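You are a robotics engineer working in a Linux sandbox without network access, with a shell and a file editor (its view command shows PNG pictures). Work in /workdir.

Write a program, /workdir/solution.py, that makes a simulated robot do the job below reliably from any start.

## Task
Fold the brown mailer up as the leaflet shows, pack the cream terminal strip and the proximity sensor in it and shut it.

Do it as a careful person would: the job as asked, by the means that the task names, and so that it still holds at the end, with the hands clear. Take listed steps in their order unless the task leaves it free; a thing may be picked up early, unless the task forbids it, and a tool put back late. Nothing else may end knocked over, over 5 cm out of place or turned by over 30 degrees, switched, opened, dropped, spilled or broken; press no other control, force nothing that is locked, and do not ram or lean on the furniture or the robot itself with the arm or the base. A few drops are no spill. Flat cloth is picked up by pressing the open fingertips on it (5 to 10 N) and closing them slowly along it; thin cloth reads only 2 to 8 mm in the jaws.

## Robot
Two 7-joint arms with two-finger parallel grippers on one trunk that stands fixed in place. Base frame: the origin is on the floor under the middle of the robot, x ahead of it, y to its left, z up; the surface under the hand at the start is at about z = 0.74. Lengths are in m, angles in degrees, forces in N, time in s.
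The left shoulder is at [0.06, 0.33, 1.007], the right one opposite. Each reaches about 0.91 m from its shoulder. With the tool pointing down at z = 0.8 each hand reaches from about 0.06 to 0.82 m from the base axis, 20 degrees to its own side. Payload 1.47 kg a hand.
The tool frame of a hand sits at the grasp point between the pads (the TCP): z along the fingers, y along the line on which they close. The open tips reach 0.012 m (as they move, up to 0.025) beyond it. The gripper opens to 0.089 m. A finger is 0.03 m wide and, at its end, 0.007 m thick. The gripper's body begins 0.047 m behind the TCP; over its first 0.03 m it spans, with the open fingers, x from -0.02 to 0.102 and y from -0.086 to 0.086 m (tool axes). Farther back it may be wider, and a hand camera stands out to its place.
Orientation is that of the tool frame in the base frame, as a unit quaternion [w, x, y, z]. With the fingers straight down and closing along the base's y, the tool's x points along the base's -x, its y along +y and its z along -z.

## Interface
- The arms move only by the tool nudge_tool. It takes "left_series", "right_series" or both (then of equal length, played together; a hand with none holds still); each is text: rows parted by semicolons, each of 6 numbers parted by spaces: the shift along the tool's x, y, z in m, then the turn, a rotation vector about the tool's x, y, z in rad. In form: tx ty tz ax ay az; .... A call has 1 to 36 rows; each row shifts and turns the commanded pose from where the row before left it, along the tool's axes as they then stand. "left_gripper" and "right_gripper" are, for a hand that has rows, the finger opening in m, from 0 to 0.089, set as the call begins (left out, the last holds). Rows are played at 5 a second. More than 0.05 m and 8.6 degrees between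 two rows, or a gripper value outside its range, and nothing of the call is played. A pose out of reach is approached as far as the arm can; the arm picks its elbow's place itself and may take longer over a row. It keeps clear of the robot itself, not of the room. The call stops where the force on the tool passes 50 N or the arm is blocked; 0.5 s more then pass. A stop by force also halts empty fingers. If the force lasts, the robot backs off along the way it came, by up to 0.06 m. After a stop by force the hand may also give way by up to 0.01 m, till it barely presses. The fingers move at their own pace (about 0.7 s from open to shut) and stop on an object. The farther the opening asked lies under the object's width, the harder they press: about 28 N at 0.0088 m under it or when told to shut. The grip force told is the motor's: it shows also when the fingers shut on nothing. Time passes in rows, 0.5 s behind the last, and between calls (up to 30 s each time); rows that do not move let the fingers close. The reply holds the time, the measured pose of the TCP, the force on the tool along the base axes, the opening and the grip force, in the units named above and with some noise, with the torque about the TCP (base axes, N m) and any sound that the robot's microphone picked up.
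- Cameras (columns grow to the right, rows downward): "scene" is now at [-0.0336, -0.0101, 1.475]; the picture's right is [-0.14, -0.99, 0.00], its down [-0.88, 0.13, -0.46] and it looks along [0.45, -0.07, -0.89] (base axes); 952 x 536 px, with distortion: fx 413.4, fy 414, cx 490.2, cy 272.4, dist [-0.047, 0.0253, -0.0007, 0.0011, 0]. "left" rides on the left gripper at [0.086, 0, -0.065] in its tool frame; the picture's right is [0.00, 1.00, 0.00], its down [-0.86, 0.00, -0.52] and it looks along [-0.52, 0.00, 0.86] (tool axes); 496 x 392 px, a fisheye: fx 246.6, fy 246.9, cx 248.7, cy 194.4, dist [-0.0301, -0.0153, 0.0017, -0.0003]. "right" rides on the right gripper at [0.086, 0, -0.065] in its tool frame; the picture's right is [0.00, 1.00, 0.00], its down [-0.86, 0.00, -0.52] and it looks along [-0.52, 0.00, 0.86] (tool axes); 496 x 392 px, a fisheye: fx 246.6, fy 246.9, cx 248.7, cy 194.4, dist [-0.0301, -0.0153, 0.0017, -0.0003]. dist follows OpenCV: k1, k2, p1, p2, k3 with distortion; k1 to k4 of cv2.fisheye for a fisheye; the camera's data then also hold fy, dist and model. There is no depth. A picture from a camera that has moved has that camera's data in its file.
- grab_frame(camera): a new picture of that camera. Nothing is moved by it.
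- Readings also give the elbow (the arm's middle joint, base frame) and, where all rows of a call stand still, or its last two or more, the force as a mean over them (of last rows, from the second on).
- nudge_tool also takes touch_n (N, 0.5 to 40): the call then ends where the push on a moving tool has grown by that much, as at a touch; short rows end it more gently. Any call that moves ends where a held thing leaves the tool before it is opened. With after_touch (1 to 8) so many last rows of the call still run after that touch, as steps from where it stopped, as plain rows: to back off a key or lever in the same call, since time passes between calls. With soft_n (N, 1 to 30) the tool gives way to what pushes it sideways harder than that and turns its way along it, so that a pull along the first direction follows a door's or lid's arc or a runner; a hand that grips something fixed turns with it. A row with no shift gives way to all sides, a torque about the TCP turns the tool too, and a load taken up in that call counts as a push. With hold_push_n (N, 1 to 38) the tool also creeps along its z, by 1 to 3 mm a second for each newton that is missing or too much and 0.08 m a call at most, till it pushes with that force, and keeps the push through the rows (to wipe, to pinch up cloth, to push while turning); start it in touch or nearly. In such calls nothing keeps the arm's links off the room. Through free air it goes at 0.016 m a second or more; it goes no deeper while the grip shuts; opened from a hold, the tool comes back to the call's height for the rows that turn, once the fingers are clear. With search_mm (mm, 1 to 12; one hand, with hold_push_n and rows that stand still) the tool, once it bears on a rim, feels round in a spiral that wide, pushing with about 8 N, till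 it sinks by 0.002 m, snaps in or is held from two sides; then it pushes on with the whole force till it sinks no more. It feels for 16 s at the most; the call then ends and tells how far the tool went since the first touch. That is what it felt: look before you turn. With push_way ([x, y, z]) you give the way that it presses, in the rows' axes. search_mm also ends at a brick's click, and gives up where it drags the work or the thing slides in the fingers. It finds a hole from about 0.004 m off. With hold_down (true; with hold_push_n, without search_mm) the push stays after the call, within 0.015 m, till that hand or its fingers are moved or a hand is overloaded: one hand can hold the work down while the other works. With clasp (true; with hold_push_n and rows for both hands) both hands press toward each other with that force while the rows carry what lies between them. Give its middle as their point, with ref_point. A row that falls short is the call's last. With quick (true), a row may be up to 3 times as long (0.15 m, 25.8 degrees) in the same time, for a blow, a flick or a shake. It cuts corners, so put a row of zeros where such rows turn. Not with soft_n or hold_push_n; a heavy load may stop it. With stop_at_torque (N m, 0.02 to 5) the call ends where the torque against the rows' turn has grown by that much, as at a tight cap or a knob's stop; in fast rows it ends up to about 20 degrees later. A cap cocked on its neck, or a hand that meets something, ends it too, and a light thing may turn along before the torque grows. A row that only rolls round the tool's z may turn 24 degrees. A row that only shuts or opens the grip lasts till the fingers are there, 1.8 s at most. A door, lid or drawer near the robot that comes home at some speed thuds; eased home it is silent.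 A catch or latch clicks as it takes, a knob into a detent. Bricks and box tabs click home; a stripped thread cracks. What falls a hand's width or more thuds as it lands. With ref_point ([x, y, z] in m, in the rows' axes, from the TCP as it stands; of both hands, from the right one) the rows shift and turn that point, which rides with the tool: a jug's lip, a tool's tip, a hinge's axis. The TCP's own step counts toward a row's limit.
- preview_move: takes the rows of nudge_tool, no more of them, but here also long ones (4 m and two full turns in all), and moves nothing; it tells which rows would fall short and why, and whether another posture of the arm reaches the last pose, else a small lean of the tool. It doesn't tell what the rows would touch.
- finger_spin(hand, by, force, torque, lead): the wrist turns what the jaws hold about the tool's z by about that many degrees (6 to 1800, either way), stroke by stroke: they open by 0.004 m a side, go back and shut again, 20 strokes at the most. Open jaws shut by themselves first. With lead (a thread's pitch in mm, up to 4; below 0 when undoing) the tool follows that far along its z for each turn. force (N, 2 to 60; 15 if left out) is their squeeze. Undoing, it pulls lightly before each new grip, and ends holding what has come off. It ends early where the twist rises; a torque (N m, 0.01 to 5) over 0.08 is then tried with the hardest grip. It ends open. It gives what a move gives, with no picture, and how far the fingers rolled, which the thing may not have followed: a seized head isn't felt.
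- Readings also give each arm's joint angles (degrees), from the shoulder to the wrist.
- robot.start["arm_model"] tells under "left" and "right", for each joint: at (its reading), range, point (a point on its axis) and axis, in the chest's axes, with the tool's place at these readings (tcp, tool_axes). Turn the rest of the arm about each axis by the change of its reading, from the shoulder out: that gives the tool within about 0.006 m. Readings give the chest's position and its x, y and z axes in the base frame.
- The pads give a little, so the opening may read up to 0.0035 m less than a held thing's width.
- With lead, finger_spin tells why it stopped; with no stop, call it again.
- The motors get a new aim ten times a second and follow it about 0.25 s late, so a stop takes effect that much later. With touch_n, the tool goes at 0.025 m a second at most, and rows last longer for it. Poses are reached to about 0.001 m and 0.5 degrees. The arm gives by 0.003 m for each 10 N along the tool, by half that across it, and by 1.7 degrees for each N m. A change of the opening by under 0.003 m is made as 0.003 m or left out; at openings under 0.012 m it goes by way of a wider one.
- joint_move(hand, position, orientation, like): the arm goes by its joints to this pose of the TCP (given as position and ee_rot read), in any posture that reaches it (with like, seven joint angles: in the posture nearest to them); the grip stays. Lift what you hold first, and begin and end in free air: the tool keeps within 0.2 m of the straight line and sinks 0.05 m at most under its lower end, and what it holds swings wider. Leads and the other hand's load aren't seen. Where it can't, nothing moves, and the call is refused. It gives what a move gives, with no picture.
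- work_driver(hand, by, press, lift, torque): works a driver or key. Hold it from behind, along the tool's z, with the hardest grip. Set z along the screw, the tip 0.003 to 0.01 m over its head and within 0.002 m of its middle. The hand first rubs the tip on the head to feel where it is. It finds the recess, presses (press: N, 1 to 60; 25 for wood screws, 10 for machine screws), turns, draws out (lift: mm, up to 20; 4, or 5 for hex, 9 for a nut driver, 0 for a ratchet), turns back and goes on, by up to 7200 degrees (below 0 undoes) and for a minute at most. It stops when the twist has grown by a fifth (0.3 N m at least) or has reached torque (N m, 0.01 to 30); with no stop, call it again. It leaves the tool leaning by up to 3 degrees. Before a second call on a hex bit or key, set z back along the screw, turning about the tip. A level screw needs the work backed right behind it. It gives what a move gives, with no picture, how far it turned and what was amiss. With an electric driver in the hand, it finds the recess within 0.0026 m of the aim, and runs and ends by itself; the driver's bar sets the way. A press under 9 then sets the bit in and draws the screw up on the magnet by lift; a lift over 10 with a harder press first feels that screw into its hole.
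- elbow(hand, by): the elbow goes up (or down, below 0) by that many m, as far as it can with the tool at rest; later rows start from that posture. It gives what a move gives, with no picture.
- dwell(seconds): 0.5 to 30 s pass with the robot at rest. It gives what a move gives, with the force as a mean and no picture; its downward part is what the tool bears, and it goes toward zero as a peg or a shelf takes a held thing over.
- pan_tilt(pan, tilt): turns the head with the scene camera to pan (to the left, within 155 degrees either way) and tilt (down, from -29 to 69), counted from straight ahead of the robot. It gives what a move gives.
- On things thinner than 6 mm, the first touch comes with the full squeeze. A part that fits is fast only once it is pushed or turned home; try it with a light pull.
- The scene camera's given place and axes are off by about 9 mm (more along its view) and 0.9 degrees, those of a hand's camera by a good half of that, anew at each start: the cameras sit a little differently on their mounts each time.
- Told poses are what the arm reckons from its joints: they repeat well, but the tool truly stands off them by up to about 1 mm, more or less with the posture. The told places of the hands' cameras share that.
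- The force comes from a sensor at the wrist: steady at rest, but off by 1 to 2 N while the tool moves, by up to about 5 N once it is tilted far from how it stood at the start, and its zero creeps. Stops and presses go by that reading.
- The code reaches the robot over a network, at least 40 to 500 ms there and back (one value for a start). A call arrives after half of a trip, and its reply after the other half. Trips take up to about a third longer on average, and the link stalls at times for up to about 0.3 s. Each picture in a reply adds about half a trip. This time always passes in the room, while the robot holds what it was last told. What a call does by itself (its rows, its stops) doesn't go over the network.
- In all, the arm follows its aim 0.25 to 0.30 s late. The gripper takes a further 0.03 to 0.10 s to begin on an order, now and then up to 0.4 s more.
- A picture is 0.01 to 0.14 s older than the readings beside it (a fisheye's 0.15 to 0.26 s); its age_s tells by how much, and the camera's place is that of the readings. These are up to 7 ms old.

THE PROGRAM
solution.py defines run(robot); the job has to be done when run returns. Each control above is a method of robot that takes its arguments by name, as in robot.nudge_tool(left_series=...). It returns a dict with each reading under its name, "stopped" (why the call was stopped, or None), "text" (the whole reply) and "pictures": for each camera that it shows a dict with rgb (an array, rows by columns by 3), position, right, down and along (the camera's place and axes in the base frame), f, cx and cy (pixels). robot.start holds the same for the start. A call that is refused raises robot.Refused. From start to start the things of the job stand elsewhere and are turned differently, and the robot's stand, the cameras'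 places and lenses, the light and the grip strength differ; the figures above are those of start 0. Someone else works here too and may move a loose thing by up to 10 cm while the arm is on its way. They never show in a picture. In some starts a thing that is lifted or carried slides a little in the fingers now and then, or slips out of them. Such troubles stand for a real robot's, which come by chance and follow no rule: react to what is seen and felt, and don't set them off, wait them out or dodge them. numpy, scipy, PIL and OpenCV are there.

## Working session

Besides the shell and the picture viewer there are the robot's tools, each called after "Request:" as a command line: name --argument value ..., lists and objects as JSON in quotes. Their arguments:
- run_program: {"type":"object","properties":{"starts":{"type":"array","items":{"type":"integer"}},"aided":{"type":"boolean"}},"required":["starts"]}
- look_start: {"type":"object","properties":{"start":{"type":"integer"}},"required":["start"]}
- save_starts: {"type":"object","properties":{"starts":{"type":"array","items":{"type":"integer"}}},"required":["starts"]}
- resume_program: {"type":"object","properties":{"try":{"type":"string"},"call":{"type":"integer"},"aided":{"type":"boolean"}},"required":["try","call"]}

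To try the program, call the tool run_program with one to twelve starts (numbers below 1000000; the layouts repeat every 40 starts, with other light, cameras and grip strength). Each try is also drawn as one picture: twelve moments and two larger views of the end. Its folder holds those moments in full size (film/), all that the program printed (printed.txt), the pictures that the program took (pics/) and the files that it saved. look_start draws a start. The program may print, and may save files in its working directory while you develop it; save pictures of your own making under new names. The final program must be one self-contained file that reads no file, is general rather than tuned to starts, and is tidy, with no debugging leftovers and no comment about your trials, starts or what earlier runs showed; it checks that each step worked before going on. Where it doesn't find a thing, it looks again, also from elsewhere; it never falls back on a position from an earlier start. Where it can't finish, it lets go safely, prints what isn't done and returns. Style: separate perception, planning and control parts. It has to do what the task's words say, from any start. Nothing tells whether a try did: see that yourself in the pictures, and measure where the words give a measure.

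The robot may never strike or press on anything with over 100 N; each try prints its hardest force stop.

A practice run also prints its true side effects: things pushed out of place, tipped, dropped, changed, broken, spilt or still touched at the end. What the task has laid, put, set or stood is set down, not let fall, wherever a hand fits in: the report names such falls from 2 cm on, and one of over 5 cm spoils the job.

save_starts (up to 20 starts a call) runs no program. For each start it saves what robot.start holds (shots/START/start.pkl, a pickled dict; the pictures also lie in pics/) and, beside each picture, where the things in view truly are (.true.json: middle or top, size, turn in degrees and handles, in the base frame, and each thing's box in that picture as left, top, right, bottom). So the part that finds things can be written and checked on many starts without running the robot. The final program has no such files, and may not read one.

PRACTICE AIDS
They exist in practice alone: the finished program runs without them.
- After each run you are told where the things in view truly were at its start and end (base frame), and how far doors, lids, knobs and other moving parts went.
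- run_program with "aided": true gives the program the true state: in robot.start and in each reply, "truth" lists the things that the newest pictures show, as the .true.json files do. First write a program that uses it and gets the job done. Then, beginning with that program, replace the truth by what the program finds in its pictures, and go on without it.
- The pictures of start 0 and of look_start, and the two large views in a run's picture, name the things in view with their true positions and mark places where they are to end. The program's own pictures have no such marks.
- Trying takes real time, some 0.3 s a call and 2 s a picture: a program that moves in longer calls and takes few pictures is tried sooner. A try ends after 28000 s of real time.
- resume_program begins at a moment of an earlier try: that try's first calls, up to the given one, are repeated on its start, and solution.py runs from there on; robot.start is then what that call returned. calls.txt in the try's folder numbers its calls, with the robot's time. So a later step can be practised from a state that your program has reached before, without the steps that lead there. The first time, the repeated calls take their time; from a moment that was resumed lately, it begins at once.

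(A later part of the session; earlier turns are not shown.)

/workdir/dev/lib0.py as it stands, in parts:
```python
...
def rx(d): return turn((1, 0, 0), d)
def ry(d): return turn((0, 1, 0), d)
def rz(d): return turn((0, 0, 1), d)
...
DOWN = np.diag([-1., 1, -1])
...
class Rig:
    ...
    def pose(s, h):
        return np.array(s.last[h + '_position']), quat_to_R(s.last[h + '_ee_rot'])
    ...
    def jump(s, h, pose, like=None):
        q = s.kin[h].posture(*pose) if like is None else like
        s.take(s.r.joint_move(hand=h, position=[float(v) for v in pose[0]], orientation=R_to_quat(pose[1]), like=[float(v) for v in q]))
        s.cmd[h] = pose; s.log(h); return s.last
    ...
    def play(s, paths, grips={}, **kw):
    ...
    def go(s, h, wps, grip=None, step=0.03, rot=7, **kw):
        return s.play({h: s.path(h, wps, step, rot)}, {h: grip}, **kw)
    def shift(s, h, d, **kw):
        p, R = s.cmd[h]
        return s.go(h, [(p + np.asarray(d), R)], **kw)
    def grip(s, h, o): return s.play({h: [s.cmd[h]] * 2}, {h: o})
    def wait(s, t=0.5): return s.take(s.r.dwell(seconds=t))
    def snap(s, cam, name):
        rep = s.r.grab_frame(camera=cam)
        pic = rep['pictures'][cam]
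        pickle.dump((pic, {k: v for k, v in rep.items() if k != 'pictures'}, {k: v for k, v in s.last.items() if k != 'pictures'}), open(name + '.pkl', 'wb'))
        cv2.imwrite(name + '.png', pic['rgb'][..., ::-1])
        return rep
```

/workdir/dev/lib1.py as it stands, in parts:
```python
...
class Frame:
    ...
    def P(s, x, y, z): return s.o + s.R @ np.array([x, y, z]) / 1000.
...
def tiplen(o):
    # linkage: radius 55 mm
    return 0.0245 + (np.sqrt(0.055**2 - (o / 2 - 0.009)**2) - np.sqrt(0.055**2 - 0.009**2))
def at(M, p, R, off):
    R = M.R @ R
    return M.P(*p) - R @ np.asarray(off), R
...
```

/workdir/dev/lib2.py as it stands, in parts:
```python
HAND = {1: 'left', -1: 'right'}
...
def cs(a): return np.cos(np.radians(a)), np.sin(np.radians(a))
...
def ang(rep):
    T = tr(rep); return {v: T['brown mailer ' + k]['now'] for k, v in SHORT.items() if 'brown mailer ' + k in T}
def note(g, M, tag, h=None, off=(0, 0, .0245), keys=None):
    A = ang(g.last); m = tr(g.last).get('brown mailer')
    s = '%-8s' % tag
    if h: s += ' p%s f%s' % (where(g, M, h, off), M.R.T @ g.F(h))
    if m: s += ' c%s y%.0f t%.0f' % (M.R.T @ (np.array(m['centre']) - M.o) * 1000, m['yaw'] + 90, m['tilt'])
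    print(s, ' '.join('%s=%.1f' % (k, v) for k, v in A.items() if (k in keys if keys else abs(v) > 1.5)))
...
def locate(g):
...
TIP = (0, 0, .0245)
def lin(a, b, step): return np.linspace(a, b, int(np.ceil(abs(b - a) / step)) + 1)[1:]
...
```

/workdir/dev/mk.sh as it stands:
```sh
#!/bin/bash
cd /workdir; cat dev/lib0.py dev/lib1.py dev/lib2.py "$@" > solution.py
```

```bash
cd /workdir; cat > dev/s4.py <<'E'

def SIDE(s, lean, yaw=0): return rz(s * yaw) @ rx(-s * lean) @ DOWN
CORN = np.array([(x, y, z) for x in (-15, 15) for y, z in ((-4, 0), (4, 0), (-7, -4), (7, -4))], float)
def ear_pose(M, s, e, a, R, wall, r=30, z=26):
    c, sn = cs(a); W = ry(e * (90 - wall))
    n = W @ [e * c, s * sn, 0]; d = W @ [-e * sn, s * c, 0]
    t = 1.5 - (CORN @ R.T @ n).min()
    return at(M, np.array([e * 56.5, 0, 1.5]) + W @ [0, s * 90, z] + r * d + t * n, R, TIP)
def fold_ear(g, M, s, e, wall, top=148):
    A = HAND[s]; R = SIDE(s, 55, 15 if e > 0 else 0)
    pt = lambda a: ear_pose(M, s, e, a, R, wall)
    p, Q = pt(-20); out = M.R @ [0, s * .05, .02]
    g.go(A, [(p + out, Q), (p, Q)], grip=0, step=.02); note(g, M, 'behind', A)
    g.play({A: [pt(a) for a in lin(-20, top, 6)]}); note(g, M, 'ear', A)
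    g.wait(12); note(g, M, 'w', A)
    g.play({A: [pt(a) for a in lin(top, 70, 8)]}); note(g, M, 'rest', A)
    g.shift(A, M.R @ [0, s * .06, .02])

def rolled(M, s, pose, a):
    c = M.P(0, -s * 93.3, 0); T = M.R @ rx(s * a) @ M.R.T
    return c + T @ (pose[0] - c), T @ pose[1]
def raise_side(g, M, s):
    A, B = HAND[s], HAND[-s]
    fing = lambda y, z, lean: at(M, (-5, s * y, z), SIDE(s, lean), TIP)
    g.go(A, [fing(250, 70, 55), fing(250, 30, 55)]); base = g.cmd[B]
    g.play({B: [rolled(M, s, base, a) for a in lin(0, 14, 2)]}); note(g, M, 'rolled', B)
    g.go(A, [fing(196, 32, 55), fing(194, 45, 55)], step=.01); note(g, M, 'under', A)
    g.play({B: [rolled(M, s, base, a) for a in lin(14, 0, 2)]}); note(g, M, 'back', A)
    for w in ((172, 77, 55), (140, 96, 50), (93, 103, 40), (54, 88, 30)):
        g.go(A, [fing(*w)], step=.008); note(g, M, 'arc', A)
def roll_in(g, M, s):
    A = HAND[s]
    def jaw(y, z, lean, o): return at(M, (-5, s * y, z), SIDE(s, lean), [0, -s * o / 2, tiplen(o)])
    g.snap('scene', 'a')
    # open about the inner finger
    for o, y, z, lean in ((.03, 52, 88, 25), (.06, 48, 84, 20)):
        g.go(A, [jaw(y, z, lean, o)], grip=o, step=.005); note(g, M, 'open', A)
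    for o, y, z, lean in ((.06, 42, 68, 20), (.06, 40, 52, 18), (.05, 48, 40, 12), (.035, 61, 28, 6), (.02, 75, 25, 0), (.004, 88, 25, 0)):
        g.go(A, [jaw(y, z, lean, o)], grip=o, step=.004); note(g, M, 'roll %.0f' % (1000 * g.last[A + '_opening']), A)
    g.wait(2); note(g, M, 'w', A)
    g.grip(A, .03); note(g, M, 'open', A)
    g.shift(A, [0, 0, .08]); note(g, M, 'away', A)
E
cat > dev/e.py <<'E'

def run(robot):
    g = Rig(robot); g.quiet = True
    M = locate(g)
    s = -1; A, B = HAND[s], HAND[-s]
    g.jump(A, at(M, (40, s * 220, 120), SIDE(s, 55, 15), TIP))
    fold_ear(g, M, s, 1, M.ang['B'])
    fold_ear(g, M, s, -1, 90)
    raise_side(g, M, s)
    roll_in(g, M, s)
    g.snap('scene', 'b')
    locate(g)
E
dev/mk.sh dev/s1.py dev/s2.py dev/s3.py dev/s4.py dev/e.py
```

```text
(no output)
```

Request:
resume_program --try "runs/026_start6" --call 104 --aided true

```text
start 6: the program ran to its end; ended at 415 s after 34 calls; force stops 0; side effects: spares box front is still touched; picture: runs/027_start6/film.png
truly, at the start (base frame, m): brown mailer middle [0.385, -0.051, 0.741], turned -93.0 degrees; cream terminal strip middle [0.385, 0.306, 0.748], turned -76.0 degrees; brown mailer inside top [0.389, -0.051, 0.743], turned -93.0 degrees; proximity sensor middle [0.378, -0.373, 0.752], turned -107.0 degrees; brown mailer left wall top middle [0.392, 0.109, 0.741], turned to 0.0 degrees (shut 90.0, open 0.0); brown mailer left outer wall middle [0.391, 0.074, 0.741], turned to -0.0 degrees (shut 90.0, open 0.0); brown mailer left inner wall middle [0.394, 0.143, 0.741], turned to 0.0 degrees (shut 90.0, open 0.0); brown mailer left front ear middle [0.304, 0.068, 0.741], turned to -0.0 degrees (shut 90.0, open 0.0); brown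 mailer left back ear middle [0.477, 0.06, 0.741], turned to 0.0 degrees (shut 90.0, open 0.0); brown mailer right inner wall middle [0.376, -0.245, 0.741], turned to 0.0 degrees (shut 90.0, open 0.0); brown mailer right wall top middle [0.378, -0.211, 0.741], turned to 0.0 degrees (shut 90.0, open 0.0); brown mailer right outer wall middle [0.379, -0.176, 0.741], turned to -0.0 degrees (shut 90.0, open 0.0); brown mailer right back ear middle [0.466, -0.17, 0.741], turned to 0.0 degrees (shut 90.0, open 0.0); brown mailer right front ear middle [0.293, -0.162, 0.741], turned to -0.0 degrees (shut 90.0, open 0.0); brown mailer front wall middle [0.297, -0.047, 0.741], turned to 0.0 degrees (shut 90.0, open 0.0); brown mailer back wall middle [0.473, -0.055, 0.741], turned to -0.0 degrees (shut 90.0, open 0.0)
truly, at the end (base frame, m): brown mailer middle [0.47, -0.04, 0.744], turned -90.0 degrees; cream terminal strip middle [0.385, 0.306, 0.748], turned -76.0 degrees; brown mailer inside top [0.474, -0.04, 0.745], turned -90.0 degrees; proximity sensor middle [0.378, -0.373, 0.752], turned -107.0 degrees; brown mailer front wall middle [0.414, -0.039, 0.775], turned to 89.9 degrees (shut 90.0, open 0.0); brown mailer right inner wall middle [0.47, -0.147, 0.819], turned to 64.4 degrees (shut 90.0, open 0.0); brown mailer right wall top middle [0.47, -0.172, 0.799], turned to 30.4 degrees (shut 90.0, open 0.0); brown mailer left front ear middle [0.413, 0.076, 0.771], turned to -1.1 degrees (shut 90.0, open 0.0); brown mailer right front ear middle [0.439, -0.13, 0.776], turned to 88.1 degrees (shut 90.0, open 0.0); brown mailer right back ear middle [0.514, -0.134, 0.782], turned to 78.0 degrees (shut 90.0, open 0.0); brown mailer right outer wall middle [0.47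, -0.153, 0.771], turned to 50.9 degrees (shut 90.0, open 0.0); brown mailer right lid wing middle [0.567, -0.143, 0.857], turned to 0.1 degrees (shut 90.0, open 0.0); brown mailer left outer wall middle [0.47, 0.085, 0.742], turned to 1.3 degrees (shut 90.0, open 0.0); brown mailer back wall middle [0.537, -0.039, 0.773], turned to 70.6 degrees (shut 90.0, open 0.0); brown mailer lid middle [0.567, -0.037, 0.855], turned to -0.5 degrees (shut 90.0, open 0.0); brown mailer left wall top middle [0.47, 0.12, 0.742], turned to 1.1 degrees (shut 90.0, open 0.0)
truly, parts that move: brown mailer left wall top turns from 90 (shut) to 0 (open) degrees: 0 at the start, 0 to 5.4 on the way, 1.1 at the end; brown mailer left outer wall turns from 90 (shut) to 0 (open) degrees: -0 at the start, -0 to 2.4 on the way, 1.3 at the end; brown mailer left inner wall turns from 90 (shut) to 0 (open) degrees: 0 at the start, 0 to 0 on the way, 0 at the end; brown mailer left front ear turns from 90 (shut) to 0 (open) degrees: -0 at the start, -1.2 to -0 on the way, -1.1 at the end; brown mailer left back ear turns from 90 (shut) to 0 (open) degrees: 0 at the start, -1.2 to 0 on the way, -1.1 at the end; brown mailer right inner wall turns from 90 (shut) to 0 (open) degrees: 0 at the start, 0 to 111.4 on the way, 64.4 at the end; brown mailer right wall top turns from 90 (shut) to 0 (open) degrees: 0 at the start, 0 to 61.8 on the way, 30.4 at the end; brown mailer right outer wall turns from 90 (shut) to 0 (open) degrees: -0 at the start, -0 to 90.4 on the way, 50.9 at the end
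=68.9 rfe=88.1 rbe=77.9
rolled   p[-55.9  36.2  49.5] f[ 0.6 -0.2  3.5] c[ 0.8  6.8 23. ] y0 t9 F=89.6 B=69.2 rfe=88.1 rbe=77.9 lo=2.4 lt=5.4
under    p[  -5.  -193.6   45.2] f[-1.6 -1.1 -0.6] c[ 0.8  6.8 23. ] y0 t9 F=89.7 B=69.2 rfe=88.1 rbe=77.9 lo=2.4 ro=5.4 lt=5.2 rt=2.5 ri=2.1
back     p[  -4.3 -194.3   45.4] f[-1.6 -1.8 -1.1] c[1.8 1.8 4. ] y0 t1 F=90.0 B=69.2 rfe=88.0 rbe=77.9 ro=26.0 rt=7.6 ri=6.6
arc      p[  -4.6 -172.2   77.2] f[-0.8 -0.9 -1.3] c[1.8 0.8 3. ] y0 t1 F=89.9 B=69.2 rfe=88.0 rbe=77.9 ro=44.9 rt=7.2 ri=6.3
arc      p[  -4.7 -140.    96.3] f[-1.  -1.5 -0.9] c[1.8 0.8 3. ] y0 t1 F=89.9 B=69.2 rfe=88.0 rbe=78.0 ro=63.8 rt=6.8 ri=6.0
arc      p[ -4.9 -92.3 103.7] f[-0.4 -1.6 -0.8] c[1.8 0.8 3. ] y0 t1 F=90.0 B=69.2 rfe=89.5 rbe=89.4 ro=89.8 rt=6.1 ri=5.4
arc      p[ -4.3 -54.1  88.7] f[-0.9 -2.4  1.3] c[0.8 1.8 3. ] y0 t1 F=90.0 B=69.2 rfe=90.1 rbe=96.7 ro=90.4 rt=50.0 ri=12.6
open     p[ -4.  -64.6  83.7] f[-0.5 -0.2  2.9] c[0.8 0.8 3. ] y0 t1 F=90.0 B=69.2 rfe=89.1 rbe=87.3 ro=84.7 rt=60.3 ri=11.4
open     p[ -4.4 -74.5  71.8] f[-0.3 -0.2  2.2] c[0.8 0.8 3. ] y0 t1 F=89.9 B=69.2 rfe=89.3 rbe=93.6 ro=87.6 rt=61.8 ri=12.1
roll 60  p[ -4.5 -69.3  55. ] f[ 0.3 -1.1  2. ] c[0.8 0.8 3. ] y0 t1 F=90.0 B=69.4 rfe=89.5 rbe=97.8 ro=89.4 rt=60.8 ri=31.5
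roll 60  p[ -4.4 -67.4  40.9] f[-0.3 -1.1  2.5] c[0.8 0.8 3. ] y0 t1 F=90.0 B=69.4 rfe=90.0 rbe=97.5 ro=90.4 rt=50.8 ri=58.2
roll 51  p[ -5.4 -71.2  35.1] f[-1.4  0.4  3.5] c[0.8 0.8 2. ] y0 t1 F=90.0 B=69.3 rfe=89.7 rbe=94.0 ro=90.2 rt=43.3 ri=81.5
roll 39  p[ -4.9 -75.8  32.6] f[-6.1  0.7 14.1] c[ 0.8 -0.2  2. ] y0 t0 F=89.8 B=69.3 rfe=89.5 rbe=89.6 ro=89.1 rt=36.1 ri=101.3
roll 35  p[ -4.7 -78.5  31.6] f[-6.5  6.7 15.3] c[ 0.8 -1.2  2. ] y0 t0 F=89.7 B=69.5 rfe=89.5 rbe=89.3 ro=89.6 rt=32.0 ri=111.4
roll 35  p[ -4.5 -80.6  31.5] f[-4.9 12.  13.3] c[ 1.8 -3.2  2. ] y0 t0 F=89.4 B=69.7 rfe=89.5 rbe=89.3 ro=89.6 rt=32.1 ri=111.2
w        p[ -4.5 -81.   31.5] f[-4.5 11.2 13.4] c[ 1.8 -3.2  2. ] y0 t0 F=89.3 B=70.1 rfe=89.5 rbe=89.3 ro=89.5 rt=32.1 ri=111.4
open     p[ -5.7 -76.5  33.2] f[-0.6  1.6  2.1] c[ 0.8 -0.2  2. ] y0 t0 F=89.9 B=70.5 rfe=89.5 rbe=89.2 ro=89.3 rt=30.9 ri=108.9
   ! stopped in row 3 (right hand): the held thing left the tool; the commanded pose is now the measured one
away     p[ -4.7 -89.9 103.5] f[-0.5  0.2  0.2] c[ 1.8 -0.2  4. ] y0 t1 F=89.9 B=70.6 rfe=88.1 rbe=78.1 ro=50.9 rt=30.4 ri=64.5
locate [470.2 -40. ] 0.0 5 F=89.8 B=70.6 rfe=88.1 rbe=78.0 ro=50.9 rt=30.4 ri=64.4
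```

```bash
cd /workdir; head -14 runs/027_start6/printed.txt | cut -c1-200; cat runs/027_start6/calls.txt | tail -40 | tr '\n' ';'; ls runs/027_start6 runs/027_start6/film runs/027_start6/pics
```

```text
locate [469.2 -39.8] 0.0 5 F=89.8 B=77.7
behind   p[  87.4 -112.2   21.6] f[-1.2 -0.9 -0.2] c[-0.2 -0.2  2. ] y0 t0 F=89.9 B=77.2 rbe=4.4
ear      p[ 36.5 -71.6  33.6] f[-2.  -2.1  0.1] c[0.8 0.8 2. ] y1 t0 F=89.5 B=73.7 rbe=135.0
w        p[ 36.6 -71.9  33.6] f[-1.9 -1.7  0.1] c[0.8 0.8 2. ] y0 t0 F=89.6 B=68.3 rbe=132.3
rest     p[  38.9 -112.4   33.2] f[-1.7 -0.8 -0.4] c[-0.2 -0.2  2. ] y0 t0 F=89.8 B=68.1 rbe=78.0
behind   p[ -83.9 -111.6   28.1] f[-1.4 -0.9 -0.5] c[-0.2 -0.2  2. ] y0 t0 F=89.7 B=68.4 rbe=78.0
ear      p[-26.9 -73.   28.5] f[-0.4 -1.9 -0.4] c[-0.2 -0.2  2. ] y0 t0 F=89.8 B=68.8 rfe=147.7 rbe=77.9
w        p[-26.8 -73.1  28.5] f[-0.3 -1.5 -0.1] c[-0.2 -0.2  2. ] y0 t0 F=89.9 B=68.8 rfe=147.6 rbe=77.9
rest     p[ -31.  -108.4   27.3] f[-1.2 -0.5 -0.6] c[-0.2 -0.2  2. ] y0 t0 F=89.7 B=68.9 rfe=88.1 rbe=77.9
rolled   p[-55.9  36.2  49.5] f[ 0.6 -0.2  3.5] c[ 0.8  6.8 23. ] y0 t9 F=89.6 B=69.2 rfe=88.1 rbe=77.9 lo=2.4 lt=5.4
under    p[  -5.  -193.6   45.2] f[-1.6 -1.1 -0.6] c[ 0.8  6.8 23. ] y0 t9 F=89.7 B=69.2 rfe=88.1 rbe=77.9 lo=2.4 ro=5.4 lt=5.2 rt=2.5 ri=2.1
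back     p[  -4.3 -194.3   45.4] f[-1.6 -1.8 -1.1] c[1.8 1.8 4. ] y0 t1 F=90.0 B=69.2 rfe=88.0 rbe=77.9 ro=26.0 rt=7.6 ri=6.6
arc      p[  -4.6 -172.2   77.2] f[-0.8 -0.9 -1.3] c[1.8 0.8 3. ] y0 t1 F=89.9 B=69.2 rfe=88.0 rbe=77.9 ro=44.9 rt=7.2 ri=6.3
arc      p[  -4.7 -140.    96.3] f[-1.  -1.5 -0.9] c[1.8 0.8 3. ] y0 t1 F=89.9 B=69.2 rfe=88.0 rbe=78.0 ro=63.8 rt=6.8 ri=6.0
99 321.7 s nudge_tool;100 321.9 s grab_frame;101 322.2 s grab_frame;102 323.3 s nudge_tool;103 326.2 s nudge_tool;104 326.4 s grab_frame;105 326.7 s grab_frame;106 329.3 s joint_move;107 331.9 s nudge_tool;108 338.2 s nudge_tool;109 350.9 s dwell;110 353.7 s nudge_tool;111 355.1 s nudge_tool;112 357.7 s nudge_tool;113 364.0 s nudge_tool;114 376.8 s dwell;115 379.5 s nudge_tool;116 380.9 s nudge_tool;117 382.7 s nudge_tool;118 384.8 s nudge_tool;119 387.2 s nudge_tool;120 389.4 s nudge_tool;121 391.1 s nudge_tool;122 392.9 s nudge_tool;123 395.0 s nudge_tool;124 396.9 s nudge_tool;125 397.1 s grab_frame;126 398.6 s nudge_tool;127 400.0 s nudge_tool;128 401.8 s nudge_tool;129 403.3 s nudge_tool;130 404.4 s nudge_tool;131 405.6 s nudge_tool;132 406.7 s nudge_tool;133 407.9 s nudge_tool;134 410.6 s dwell;135 413.1 s nudge_tool;136 414.3 s nudge_tool;137 414.5 s grab_frame;138 414.9 s grab_frame;runs/027_start6:
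a.pkl
a.png
b.pkl
b.png
calls.txt
film
film.png
pics
printed.txt
solution.py

runs/027_start6/film:
00_322s.png
01_326s.png
02_327s.png
03_327s.png
04_351s.png
05_377s.png
06_397s.png
07_397s.png
08_415s.png
09_415s.png
10_415s.png
11_415s.png

runs/027_start6/pics:
140_scene.json
140_scene.png
141_scene.json
141_scene.png
164_scene.json
164_scene.png
176_scene.json
176_scene.png
177_scene.json
177_scene.png
```

View /workdir/runs/027_start6/film.png

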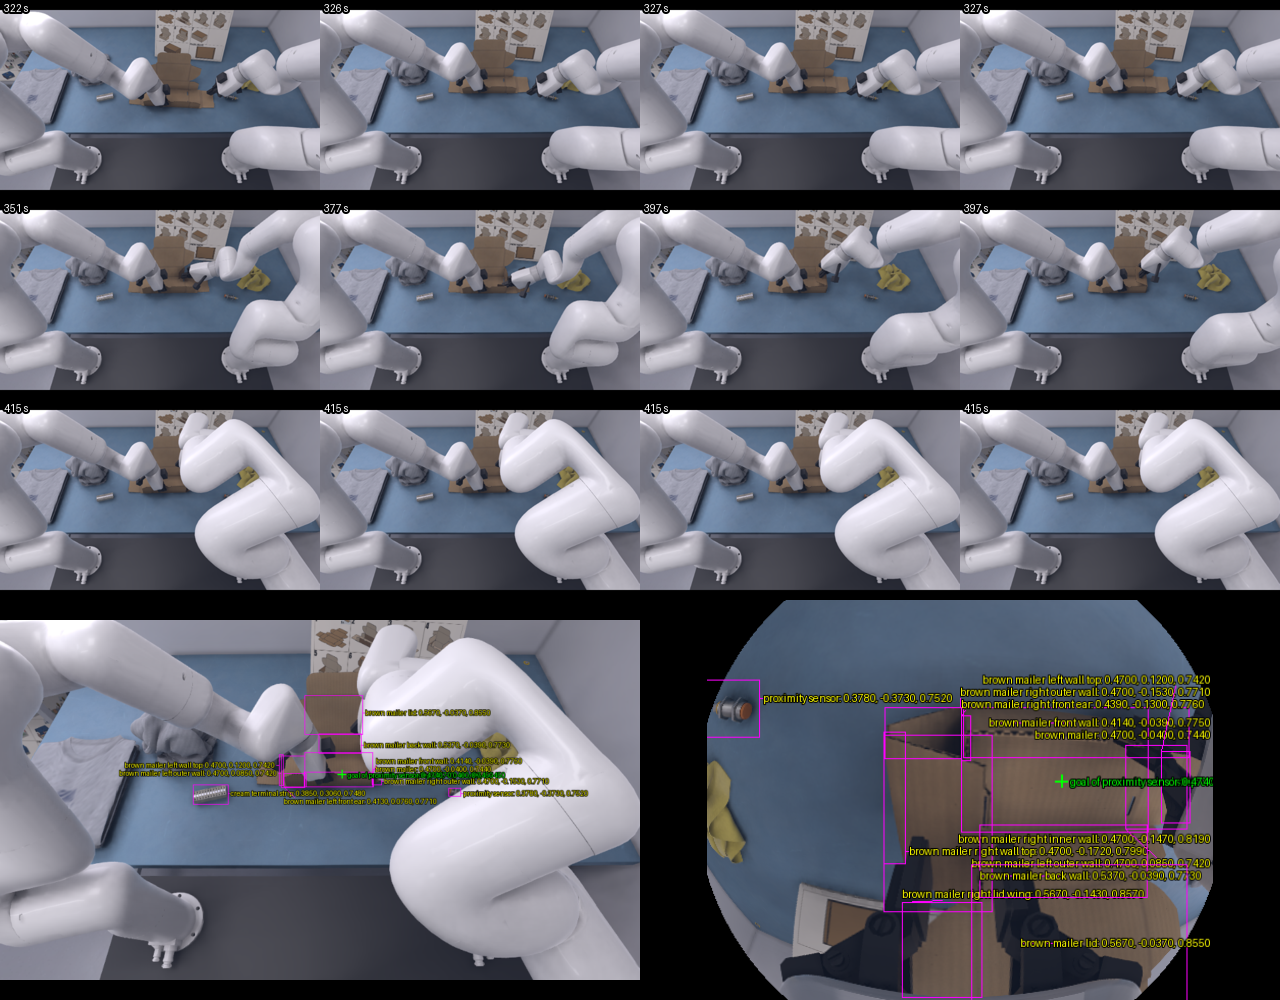

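```bash
cd /workdir; cat runs/021_start6/printed.txt | cut -c1-250; cat > dev/e.py <<'E'

def right_back(g, M, s, top=93, t=10):
    A = HAND[s]; R = SIDE(s, 55, -30)
    def pt(a):
        c, sn = cs(a); n = np.array([sn, 0, -c])
        return at(M, np.array([56.5 + 115 * c, s * 108, 1.5 + 115 * sn]) + n * (1.5 - (CORN @ R.T @ n).min()), R, TIP)
    p, Q = pt(60); out = M.R @ [0, s * .07, 0]
    g.go(A, [(p + out, Q), (p, Q)]); note(g, M, 'behind', A)
    for t in (1, 30, 90):
        g.play({A: [pt(a) for a in lin(60, top, 2)]}); note(g, M, 'up', A)
        for i in range(max(1, t // 30)): g.wait(min(t, 30))
        note(g, M, 'w', A)
        g.play({A: [pt(a) for a in lin(top, 60, 1)]}); note(g, M, 'rest', A)
        g.wait(10); note(g, M, 'w', A)
    g.shift(A, out)
def run(robot):
    g = Rig(robot); g.quiet = True
    M = locate(g)
    s = -1; A, B = HAND[s], HAND[-s]
    right_back(g, M, s)
    raise_side(g, M, s)
    roll_in(g, M, s)
    g.snap('scene', 'b')
    locate(g)
E
dev/mk.sh dev/s1.py dev/s2.py dev/s3.py dev/s4.py dev/e.py
```

```text
behind B=23.4 F=1.0 f[-0.1  0.3] | 
55 B=51.4 F=2.3 f[-1.7  0.5] | mid B=40.3 F=2.3 f[-0.1 -0.1] | back B=25.4 F=1.4 f[0.2 0.3] | 24.5
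70 B=66.3 F=3.6 f[-1.7  0.4] | mid B=52.8 F=3.6 f[ 0.  -0.2] | back B=28.9 F=1.4 f[0.2 0. ] | 27.3
70 B=66.4 F=3.2 f[-1.2  0.9] | 70 B=66.5 F=3.2 f[-1.1  0.5] | mid B=53.2 F=3.1 f[-0.5  0.1] | back B=34.5 F=1.4 f[0.2 0.2] | 33.1
90 B=87.9 F=2.9 f[-1.1  0.1] | mid B=70.0 F=2.9 f[-0.3 -0.3] | back B=39.5 F=1.4 f[0.1 0.3] | 38.2
110 B=107.9 F=7.5 f[-2.8  1.2] | mid B=87.9 F=2.9 f[-0.4  0.2] | back B=52.6 F=1.4 f[0.5 0.4] | 51.1
110 B=108.1 F=7.6 f[-3.   1.5] | 110 B=108.2 F=7.6 f[-2.9  1.5] | mid B=88.1 F=2.5 f[0.1 0.3] | back B=63.8 F=1.4 f[0.2 0.4] | 62.4
110 B=108.2 F=7.5 f[-3.1  1.1] | mid B=88.2 F=2.5 f[-0.1  0.1] | back B=63.8 F=1.4 f[0.1 0.5] | 62.5
```

Request:
resume_program --try "runs/027_start6" --call 116 --aided true

```text
start 6: the program ran to its end; ended at 611 s after 39 calls; force stops 0; side effects: spares box front is still touched; picture: runs/028_start6/film.png
truly, at the start (base frame, m): brown mailer middle [0.385, -0.051, 0.741], turned -93.0 degrees; cream terminal strip middle [0.385, 0.306, 0.748], turned -76.0 degrees; brown mailer inside top [0.389, -0.051, 0.743], turned -93.0 degrees; proximity sensor middle [0.378, -0.373, 0.752], turned -107.0 degrees; brown mailer left wall top middle [0.392, 0.109, 0.741], turned to 0.0 degrees (shut 90.0, open 0.0); brown mailer left outer wall middle [0.391, 0.074, 0.741], turned to -0.0 degrees (shut 90.0, open 0.0); brown mailer left inner wall middle [0.394, 0.143, 0.741], turned to 0.0 degrees (shut 90.0, open 0.0); brown mailer left front ear middle [0.304, 0.068, 0.741], turned to -0.0 degrees (shut 90.0, open 0.0); brown mailer left back ear middle [0.477, 0.06, 0.741], turned to 0.0 degrees (shut 90.0, open 0.0); brown mailer right inner wall middle [0.376, -0.245, 0.741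], turned to 0.0 degrees (shut 90.0, open 0.0); brown mailer right wall top middle [0.378, -0.211, 0.741], turned to 0.0 degrees (shut 90.0, open 0.0); brown mailer right outer wall middle [0.379, -0.176, 0.741], turned to -0.0 degrees (shut 90.0, open 0.0); brown mailer right back ear middle [0.466, -0.17, 0.741], turned to 0.0 degrees (shut 90.0, open 0.0); brown mailer right front ear middle [0.293, -0.162, 0.741], turned to -0.0 degrees (shut 90.0, open 0.0); brown mailer front wall middle [0.297, -0.047, 0.741], turned to 0.0 degrees (shut 90.0, open 0.0); brown mailer back wall middle [0.473, -0.055, 0.741], turned to -0.0 degrees (shut 90.0, open 0.0)
truly, at the end (base frame, m): brown mailer middle [0.47, -0.039, 0.742], turned -90.0 degrees; cream terminal strip middle [0.385, 0.306, 0.748], turned -76.0 degrees; brown mailer inside top [0.474, -0.039, 0.744], turned -90.0 degrees; proximity sensor middle [0.378, -0.373, 0.752], turned -107.0 degrees; brown mailer front wall middle [0.413, -0.039, 0.774], turned to 90.1 degrees (shut 90.0, open 0.0); brown mailer right inner wall middle [0.47, -0.146, 0.811], turned to 67.7 degrees (shut 90.0, open 0.0); brown mailer left front ear middle [0.413, 0.075, 0.774], turned to -1.1 degrees (shut 90.0, open 0.0); brown mailer right lid wing middle [0.548, -0.146, 0.858], turned to 1.4 degrees (shut 90.0, open 0.0); brown mailer right wall top middle [0.47, -0.173, 0.794], turned to 35.0 degrees (shut 90.0, open 0.0); brown mailer right front ear middle [0.438, -0.13, 0.772], turned to 88.1 degrees (shut 90.0, open 0.0); brown mailer right back ear middle [0.508, -0.135, 0.776], turned to 78.0 degrees (shut 90.0, open 0.0); brown mailer right outer wall middle [0.47, -0.153, 0.766], turned to 51.0 degrees (shut 90.0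, open 0.0); brown mailer left outer wall middle [0.47, 0.086, 0.744], turned to 0.7 degrees (shut 90.0, open 0.0); brown mailer lid middle [0.549, -0.041, 0.858], turned to 0.7 degrees (shut 90.0, open 0.0); brown mailer back wall middle [0.533, -0.04, 0.774], turned to 78.5 degrees (shut 90.0, open 0.0); brown mailer left back ear middle [0.533, 0.075, 0.773], turned to -1.0 degrees (shut 90.0, open 0.0)
truly, parts that move: brown mailer left wall top turns from 90 (shut) to 0 (open) degrees: 0 at the start, 0 to 5.9 on the way, 1.3 at the end; brown mailer left outer wall turns from 90 (shut) to 0 (open) degrees: -0 at the start, -0 to 2.5 on the way, 0.7 at the end; brown mailer left inner wall turns from 90 (shut) to 0 (open) degrees: 0 at the start, 0 to 0 on the way, 0 at the end; brown mailer left front ear turns from 90 (shut) to 0 (open) degrees: -0 at the start, -1.2 to -0 on the way, -1.1 at the end; brown mailer left back ear turns from 90 (shut) to 0 (open) degrees: 0 at the start, -1.2 to 0 on the way, -1 at the end; brown mailer right inner wall turns from 90 (shut) to 0 (open) degrees: 0 at the start, 0 to 118 on the way, 67.7 at the end; brown mailer right wall top turns from 90 (shut) to 0 (open) degrees: 0 at the start, 0 to 67.2 on the way, 35 at the end; brown mailer right outer wall turns from 90 (shut) to 0 (open) degrees: -0 at the start, -0 to 90.4 on the way, 51 at the end
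 F=89.7 B=79.4 rfe=88.0 rbe=77.9
w        p[ 128.5 -108.    92.4] f[-1.  -0.4 -0.6] c[-0.2 -0.2  2. ] y0 t0 F=89.8 B=77.9 rfe=88.0 rbe=77.9
rolled   p[-55.6  35.3  50.6] f[ 0.1 -1.9  4.3] c[ 0.8  4.8 24. ] y0 t9 F=90.0 B=77.3 rfe=88.0 rbe=77.9 lo=2.4 lt=5.9
under    p[  -5.7 -193.8   45.1] f[-1.2 -0.9 -0.6] c[ 0.8  4.8 24. ] y0 t9 F=90.0 B=77.3 rfe=88.0 rbe=77.9 lo=2.5 ro=4.9 lt=5.9 rt=2.2 ri=1.9
back     p[  -5.4 -194.2   45.1] f[-1.4 -1.6 -0.7] c[0.8 0.8 4. ] y0 t1 F=90.1 B=77.2 rfe=88.0 rbe=77.9 ro=26.1 rt=7.6 ri=6.6
arc      p[  -5.6 -172.4   77.1] f[-1.3 -1.3 -1.1] c[1.8 0.8 4. ] y0 t1 F=90.0 B=77.2 rfe=88.0 rbe=77.9 ro=45.0 rt=7.3 ri=6.4
arc      p[  -5.4 -139.7   96.5] f[-0.9 -1.4 -0.6] c[1.8 0.8 3. ] y0 t1 F=90.0 B=75.7 rfe=88.0 rbe=80.9 ro=64.1 rt=7.0 ri=6.1
arc      p[ -5.6 -92.8 103.3] f[-0.5 -1.1 -0.4] c[0.8 0.8 3. ] y0 t1 F=90.0 B=75.1 rfe=89.6 rbe=89.6 ro=90.0 rt=6.0 ri=5.3
arc      p[ -5.  -54.3  89.4] f[ 0.5 -2.1  1.1] c[0.8 0.8 3. ] y0 t1 F=90.0 B=75.1 rfe=90.1 rbe=94.7 ro=90.4 rt=50.0 ri=12.2
open     p[ -6.  -64.7  83.7] f[-0.9 -0.2  3.2] c[0.8 0.8 3. ] y0 t1 F=90.0 B=75.1 rfe=89.1 rbe=87.7 ro=84.3 rt=61.7 ri=10.8
open     p[ -5.6 -75.   71.9] f[-0.5 -0.4  1.1] c[0.8 0.8 3. ] y0 t1 F=89.9 B=75.1 rfe=89.3 rbe=89.2 ro=86.7 rt=63.5 ri=11.5
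roll 60  p[ -5.4 -69.   55.2] f[-0.5 -1.   1.8] c[0.8 0.8 3. ] y0 t1 F=89.9 B=75.4 rfe=89.4 rbe=95.9 ro=88.9 rt=67.2 ri=24.3
roll 60  p[ -5.2 -68.   40.7] f[-0.4 -1.   2.6] c[0.8 0.8 3. ] y0 t1 F=89.9 B=75.7 rfe=90.0 rbe=97.8 ro=90.4 rt=61.6 ri=47.3
roll 50  p[ -6.3 -71.9  34.2] f[-1.   0.3  1.9] c[ 0.8 -0.2  3. ] y0 t1 F=89.9 B=75.6 rfe=89.5 rbe=92.6 ro=89.2 rt=56.7 ri=69.6
roll 35  p[ -5.2 -77.5  29.6] f[-1.4  1.3  5.3] c[ 0.8 -0.2  3. ] y0 t1 F=89.9 B=75.7 rfe=89.4 rbe=89.1 ro=88.5 rt=50.9 ri=93.7
roll 26  p[ -5.6 -82.7  27.4] f[-1.6  3.5  3.1] c[ 0.8 -1.2  2. ] y0 t0 F=90.0 B=75.9 rfe=89.5 rbe=89.3 ro=89.3 rt=46.7 ri=109.3
roll 23  p[ -5.5 -86.   27.5] f[-2.5  7.   4.5] c[ 0.8 -2.2  3. ] y0 t1 F=89.8 B=76.6 rfe=89.5 rbe=89.4 ro=89.6 rt=45.5 ri=114.8
w        p[ -5.6 -88.1  27.3] f[-2.  4.  4.] c[ 0.8 -2.2  2. ] y0 t1 F=89.7 B=77.7 rfe=89.5 rbe=89.5 ro=89.9 rt=49.0 ri=118.0
open     p[ -5.1 -87.   28.1] f[0.2 2.1 2.5] c[ 0.8 -0.2  2. ] y0 t1 F=90.0 B=78.6 rfe=89.5 rbe=89.4 ro=89.4 rt=48.3 ri=110.8
away     p[ -5.6 -90.7 105.2] f[ 0.1 -0.1  0.2] c[0.8 0.8 2. ] y0 t1 F=90.1 B=78.5 rfe=88.1 rbe=78.0 ro=51.0 rt=35.0 ri=67.7
locate [469.8 -39.2] 0.0 5 F=90.1 B=78.5 rfe=88.1 rbe=78.0 ro=51.0 rt=35.0 ri=67.7
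```

```bash
cd /workdir; head -24 runs/028_start6/printed.txt | cut -c1-200
```

```text
locate [469.2 -39.8] 0.0 5 F=89.7 B=69.0 rfe=88.1 rbe=77.9
behind   p[ 129.  -108.    91.7] f[-1.1 -0.6 -0.8] c[-0.2 -0.2  2. ] y0 t0 F=89.7 B=69.2 rfe=88.1 rbe=77.9
up       p[  65.9 -108.1  116.5] f[-0.4 -0.8 -1.1] c[-0.2 -0.2  2. ] y0 t0 F=90.0 B=92.4 rfe=88.1 rbe=77.9
w        p[  66.  -108.   116.6] f[-0.5 -0.9 -1. ] c[-0.2 -0.2  2. ] y0 t0 F=90.0 B=92.4 rfe=88.1 rbe=77.9
rest     p[ 128.7 -107.5   91.5] f[-0.8 -0.4 -0.8] c[-0.2 -0.2  2. ] y0 t0 F=89.8 B=78.9 rfe=88.1 rbe=77.9
w        p[ 128.7 -107.6   91.7] f[-0.7 -0.4 -0.8] c[-0.2 -0.2  2. ] y0 t0 F=89.8 B=77.0 rfe=88.1 rbe=77.9
up       p[  65.9 -107.5  116.4] f[-0.2 -0.7 -1. ] c[-0.2 -0.2  2. ] y0 t0 F=89.9 B=92.4 rfe=88.1 rbe=77.9 rw=1.7
w        p[  66.  -107.5  116.5] f[-0.6 -0.6 -0.9] c[-0.2 -0.2  2. ] y0 t0 F=89.9 B=92.4 rfe=88.1 rbe=77.9 rw=1.7
rest     p[ 128.8 -107.8   92.3] f[-0.9 -0.8 -0.5] c[-0.2 -0.2  2. ] y0 t0 F=89.8 B=79.2 rfe=88.1 rbe=77.9
w        p[ 128.9 -107.9   92.5] f[-1.  -0.6 -0.8] c[-0.2 -0.2  2. ] y0 t0 F=89.7 B=77.6 rfe=88.1 rbe=77.9
up       p[  65.8 -108.3  117. ] f[-0.6 -0.6 -0.7] c[-0.2 -0.2  2. ] y0 t0 F=90.0 B=92.5 rfe=88.1 rbe=77.9 rw=1.7
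w        p[  66.  -108.2  117.1] f[-0.2 -0.6 -0.8] c[-0.2 -0.2  2. ] y0 t0 F=90.0 B=92.4 rfe=88.0 rbe=77.9 rw=1.7
rest     p[ 128.4 -107.9   92.3] f[-1.1 -0.6 -0.7] c[-0.2 -0.2  2. ] y0 t0 F=89.7 B=79.4 rfe=88.0 rbe=77.9
w        p[ 128.5 -108.    92.4] f[-1.  -0.4 -0.6] c[-0.2 -0.2  2. ] y0 t0 F=89.8 B=77.9 rfe=88.0 rbe=77.9
rolled   p[-55.6  35.3  50.6] f[ 0.1 -1.9  4.3] c[ 0.8  4.8 24. ] y0 t9 F=90.0 B=77.3 rfe=88.0 rbe=77.9 lo=2.4 lt=5.9
under    p[  -5.7 -193.8   45.1] f[-1.2 -0.9 -0.6] c[ 0.8  4.8 24. ] y0 t9 F=90.0 B=77.3 rfe=88.0 rbe=77.9 lo=2.5 ro=4.9 lt=5.9 rt=2.2 ri=1.9
back     p[  -5.4 -194.2   45.1] f[-1.4 -1.6 -0.7] c[0.8 0.8 4. ] y0 t1 F=90.1 B=77.2 rfe=88.0 rbe=77.9 ro=26.1 rt=7.6 ri=6.6
arc      p[  -5.6 -172.4   77.1] f[-1.3 -1.3 -1.1] c[1.8 0.8 4. ] y0 t1 F=90.0 B=77.2 rfe=88.0 rbe=77.9 ro=45.0 rt=7.3 ri=6.4
arc      p[  -5.4 -139.7   96.5] f[-0.9 -1.4 -0.6] c[1.8 0.8 3. ] y0 t1 F=90.0 B=75.7 rfe=88.0 rbe=80.9 ro=64.1 rt=7.0 ri=6.1
arc      p[ -5.6 -92.8 103.3] f[-0.5 -1.1 -0.4] c[0.8 0.8 3. ] y0 t1 F=90.0 B=75.1 rfe=89.6 rbe=89.6 ro=90.0 rt=6.0 ri=5.3
arc      p[ -5.  -54.3  89.4] f[ 0.5 -2.1  1.1] c[0.8 0.8 3. ] y0 t1 F=90.0 B=75.1 rfe=90.1 rbe=94.7 ro=90.4 rt=50.0 ri=12.2
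open     p[ -6.  -64.7  83.7] f[-0.9 -0.2  3.2] c[0.8 0.8 3. ] y0 t1 F=90.0 B=75.1 rfe=89.1 rbe=87.7 ro=84.3 rt=61.7 ri=10.8
open     p[ -5.6 -75.   71.9] f[-0.5 -0.4  1.1] c[0.8 0.8 3. ] y0 t1 F=89.9 B=75.1 rfe=89.3 rbe=89.2 ro=86.7 rt=63.5 ri=11.5
roll 60  p[ -5.4 -69.   55.2] f[-0.5 -1.   1.8] c[0.8 0.8 3. ] y0 t1 F=89.9 B=75.4 rfe=89.4 rbe=95.9 ro=88.9 rt=67.2 ri=24.3
```

```bash
cd /workdir; tail -24 runs/028_start6/calls.txt | tr '\n' ';'; cat > dev/e.py <<'E'

def roll_in(g, M, s):
    A = HAND[s]
    def jaw(y, z, lean, o): return at(M, (-5, s * y, z), SIDE(s, lean), [0, -s * o / 2, tiplen(o)])
    o = .06
    def top(a, r):
        c, sn = cs(a); return jaw(93.3 - r * sn + 4.5 * c, 64.5 + r * c + 3 * sn, 45 - a / 4, o)
    g.go(A, [jaw(142, 96, 50, o)], grip=o, step=.006); note(g, M, 'open', A)
    g.go(A, [top(0, 38), top(0, 20)], step=.006); note(g, M, 'up', A)
    for a0, a1 in ((0, 50), (50, 75), (75, 95)):
        g.play({A: [top(a, 20) for a in lin(a0, a1, 6)]}); note(g, M, 'top', A)
    g.wait(12); note(g, M, 'w', A)
    g.go(A, [top(80, 22), top(80, 46)], step=.004); note(g, M, 'out', A)
    for o, y, z, lean in ((.06, 42, 64, 20), (.06, 41, 50, 18), (.05, 48, 38, 12), (.035, 61, 28, 6), (.02, 75, 25, 0), (.004, 88, 25, 0)):
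        g.go(A, [jaw(y, z, lean, o)], grip=o, step=.004); note(g, M, 'roll %.0f' % (1000 * g.last[A + '_opening']), A)
    g.wait(2); note(g, M, 'w', A)
    g.grip(A, .03); note(g, M, 'open', A)
    g.shift(A, [0, 0, .08]); note(g, M, 'away', A)
def run(robot):
    g = Rig(robot); g.quiet = True
    M = locate(g)
    s = -1; A, B = HAND[s], HAND[-s]
    roll_in(g, M, s)
    g.snap('scene', 'b')
    locate(g)
E
dev/mk.sh dev/s1.py dev/s2.py dev/s3.py dev/s4.py dev/e.py
```

```text
132 575.0 s dwell;133 576.3 s nudge_tool;134 578.7 s nudge_tool;135 580.8 s nudge_tool;136 583.2 s nudge_tool;137 585.4 s nudge_tool;138 587.1 s nudge_tool;139 588.8 s nudge_tool;140 590.9 s nudge_tool;141 592.9 s nudge_tool;142 593.1 s grab_frame;143 594.6 s nudge_tool;144 595.9 s nudge_tool;145 597.7 s nudge_tool;146 599.2 s nudge_tool;147 600.3 s nudge_tool;148 601.5 s nudge_tool;149 602.7 s nudge_tool;150 604.4 s nudge_tool;151 607.1 s dwell;152 609.4 s nudge_tool;153 610.8 s nudge_tool;154 611.0 s grab_frame;155 611.3 s grab_frame;
```

Request:
resume_program --try "runs/028_start6" --call 139 --aided true

```text
start 6: the program ran to its end; ended at 631 s after 19 calls; force stops 0; side effects: spares box front is still touched; spares box right inner is still touched; picture: runs/029_start6/film.png
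truly, at the start (base frame, m): brown mailer middle [0.385, -0.051, 0.741], turned -93.0 degrees; cream terminal strip middle [0.385, 0.306, 0.748], turned -76.0 degrees; brown mailer inside top [0.389, -0.051, 0.743], turned -93.0 degrees; proximity sensor middle [0.378, -0.373, 0.752], turned -107.0 degrees; brown mailer left wall top middle [0.392, 0.109, 0.741], turned to 0.0 degrees (shut 90.0, open 0.0); brown mailer left outer wall middle [0.391, 0.074, 0.741], turned to -0.0 degrees (shut 90.0, open 0.0); brown mailer left inner wall middle [0.394, 0.143, 0.741], turned to 0.0 degrees (shut 90.0, open 0.0); brown mailer left front ear middle [0.304, 0.068, 0.741], turned to -0.0 degrees (shut 90.0, open 0.0); brown mailer left back ear middle [0.477, 0.06, 0.741], turned to 0.0 degrees (shut 90.0, open 0.0); brown mailer right inner wall middle [0.376, -0.245, 0.741], turned to 0.0 degrees (shut 90.0, open 0.0); brown mailer right wall top middle [0.378, -0.211, 0.741], turned to 0.0 degrees (shut 90.0, open 0.0); brown mailer right outer wall middle [0.379, -0.176, 0.741], turned to -0.0 degrees (shut 90.0, open 0.0); brown mailer right back ear middle [0.466, -0.17, 0.741], turned to 0.0 degrees (shut 90.0, open 0.0); brown mailer right front ear middle [0.293, -0.162, 0.741], turned to -0.0 degrees (shut 90.0, open 0.0); brown mailer front wall middle [0.297, -0.047, 0.741], turned to 0.0 degrees (shut 90.0, open 0.0); brown mailer back wall middle [0.473, -0.055, 0.741], turned to -0.0 degrees (shut 90.0, open 0.0)
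truly, at the end (base frame, m): brown mailer middle [0.47, -0.039, 0.742], turned -90.0 degrees; cream terminal strip middle [0.385, 0.306, 0.748], turned -76.0 degrees; brown mailer inside top [0.474, -0.039, 0.744], turned -90.0 degrees; proximity sensor middle [0.378, -0.373, 0.752], turned -107.0 degrees; brown mailer right inner wall middle [0.47, -0.14, 0.813], turned to 67.0 degrees (shut 90.0, open 0.0); brown mailer front wall middle [0.413, -0.039, 0.773], turned to 90.0 degrees (shut 90.0, open 0.0); brown mailer right wall top middle [0.47, -0.168, 0.797], turned to 33.1 degrees (shut 90.0, open 0.0); brown mailer left front ear middle [0.413, 0.076, 0.773], turned to -1.1 degrees (shut 90.0, open 0.0); brown mailer right front ear middle [0.438, -0.13, 0.772], turned to 88.1 degrees (shut 90.0, open 0.0); brown mailer right outer wall middle [0.47, -0.15, 0.768], turned to 55.8 degrees (shut 90.0, open 0.0); brown mailer right back ear middle [0.51, -0.134, 0.777], turned to 78.1 degrees (shut 90.0, open 0.0); brown mailer right lid wing middle [0.553, -0.145, 0.857], turned to 1.4 degrees (shut 90.0, open 0.0); brown mailer left outer wall middle [0.469, 0.086, 0.743], turned to 0.6 degrees (shut 90.0, open 0.0); brown mailer lid middle [0.554, -0.04, 0.857], turned to 0.5 degrees (shut 90.0, open 0.0); brown mailer back wall middle [0.534, -0.039, 0.773], turned to 76.3 degrees (shut 90.0, open 0.0); brown mailer left back ear middle [0.534, 0.076, 0.772], turned to -1.0 degrees (shut 90.0, open 0.0)
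truly, parts that move: brown mailer left wall top turns from 90 (shut) to 0 (open) degrees: 0 at the start, 0 to 5.9 on the way, 1.2 at the end; brown mailer left outer wall turns from 90 (shut) to 0 (open) degrees: -0 at the start, -0 to 2.5 on the way, 0.6 at the end; brown mailer left inner wall turns from 90 (shut) to 0 (open) degrees: 0 at the start, 0 to 0 on the way, 0 at the end; brown mailer left front ear turns from 90 (shut) to 0 (open) degrees: -0 at the start, -1.1 to -0 on the way, -1.1 at the end; brown mailer left back ear turns from 90 (shut) to 0 (open) degrees: 0 at the start, -1.1 to 0 on the way, -1 at the end; brown mailer right inner wall turns from 90 (shut) to 0 (open) degrees: 0 at the start, 0 to 111.4 on the way, 67 at the end; brown mailer right wall top turns from 90 (shut) to 0 (open) degrees: 0 at the start, 0 to 67.2 on the way, 33.1 at the end; brown mailer right outer wall turns from 90 (shut) to 0 (open) degrees: -0 at the start, -0 to 90.4 on the way, 55.8 at the end
locate [470.8 -39.2] 0.0 5 F=90.0 B=75.7 rfe=88.0 rbe=81.0 ro=64.1 rt=7.0 ri=6.1
open     p[  -5.3 -159.6   71. ] f[-1.  -1.2  0.1] c[-0.8  0.2  3. ] y0 t1 F=90.0 B=74.7 rfe=88.1 rbe=80.6 ro=64.2 rt=5.7 ri=5.2
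up       p[  -5.2 -116.5   61.8] f[-1.2 -1.2  0.2] c[-0.8  0.2  3. ] y0 t1 F=90.0 B=74.4 rfe=89.6 rbe=89.5 ro=90.0 rt=4.6 ri=3.9
top      p[  -4.1 -105.3   63.5] f[-0.4 -3.1  3.4] c[-0.8  0.2  3. ] y0 t1 F=90.0 B=74.4 rfe=90.1 rbe=91.1 ro=90.4 rt=17.0 ri=11.5
top      p[  -3.7 -101.    59.7] f[ 0.1 -2.4  4.6] c[-0.8  0.2  3. ] y0 t1 F=90.0 B=74.4 rfe=90.1 rbe=92.2 ro=90.4 rt=30.9 ri=11.0
top      p[ -3.9 -98.9  55.6] f[-0.5 -0.9  6. ] c[-0.8  0.2  3. ] y0 t1 F=90.0 B=74.4 rfe=90.1 rbe=93.6 ro=90.4 rt=42.6 ri=10.3
w        p[ -4.  -99.1  55.6] f[-0.5 -1.2  5.3] c[-0.8  0.2  3. ] y0 t1 F=90.0 B=74.4 rfe=90.1 rbe=93.7 ro=90.4 rt=43.3 ri=9.8
out      p[ -5.1 -75.2  61.2] f[ 0.6 -2.7  1.3] c[-0.8  0.2  3. ] y0 t1 F=90.1 B=74.4 rfe=90.1 rbe=94.8 ro=90.4 rt=48.8 ri=9.4
roll 62  p[ -5.5 -68.6  52.6] f[ 0.1 -1.9  2.3] c[-0.8  0.2  3. ] y0 t1 F=90.1 B=74.6 rfe=90.1 rbe=96.9 ro=90.4 rt=58.5 ri=12.8
roll 64  p[ -4.8 -67.8  41.3] f[-1.7 -1.6  6.5] c[-0.8  0.2  3. ] y0 t1 F=90.0 B=75.2 rfe=89.8 rbe=99.5 ro=90.2 rt=67.2 ri=26.1
roll 54  p[ -4.6 -72.4  35. ] f[-0.7 -2.6  8. ] c[-0.8  0.2  3. ] y0 t1 F=90.0 B=75.0 rfe=89.5 rbe=93.7 ro=89.9 rt=53.5 ri=75.2
roll 48  p[ -4.6 -76.8  32.8] f[-4.   0.9 15.4] c[-0.8  0.2  3. ] y0 t1 F=89.8 B=75.0 rfe=89.4 rbe=89.0 ro=88.6 rt=47.9 ri=97.1
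roll 46  p[ -5.  -79.7  31.2] f[-4.7  5.2 12.4] c[-0.8 -1.8  3. ] y0 t1 F=89.7 B=75.3 rfe=89.5 rbe=89.2 ro=89.1 rt=41.8 ri=106.7
roll 45  p[ -4.6 -81.2  31.3] f[-2.4 11.3 10.5] c[-0.8 -2.8  3. ] y0 t1 F=89.6 B=75.6 rfe=89.5 rbe=89.2 ro=89.2 rt=40.5 ri=109.0
w        p[ -4.6 -81.7  31.2] f[-3.5 10.5 11.5] c[-0.8 -2.8  3. ] y0 t1 F=89.6 B=76.0 rfe=89.5 rbe=89.3 ro=89.3 rt=40.3 ri=110.6
open     p[ -5.8 -79.5  31.4] f[0.2 2.2 0.4] c[-1.8 -0.8  2. ] y0 t1 F=90.1 B=76.4 rfe=89.5 rbe=89.3 ro=89.4 rt=40.4 ri=111.4
   ! stopped in row 3 (right hand): the held thing left the tool; the commanded pose is now the measured one
away     p[ -5.1 -90.8  88.1] f[ 0.1 -0.2  0. ] c[-0.8  0.2  2. ] y0 t0 F=90.0 B=76.4 rfe=88.1 rbe=78.3 ro=55.0 rt=32.8 ri=66.6
locate [469.6 -39. ] 0.2 5 F=90.0 B=76.3 rfe=88.1 rbe=78.1 ro=55.8 rt=33.1 ri=67.0
```

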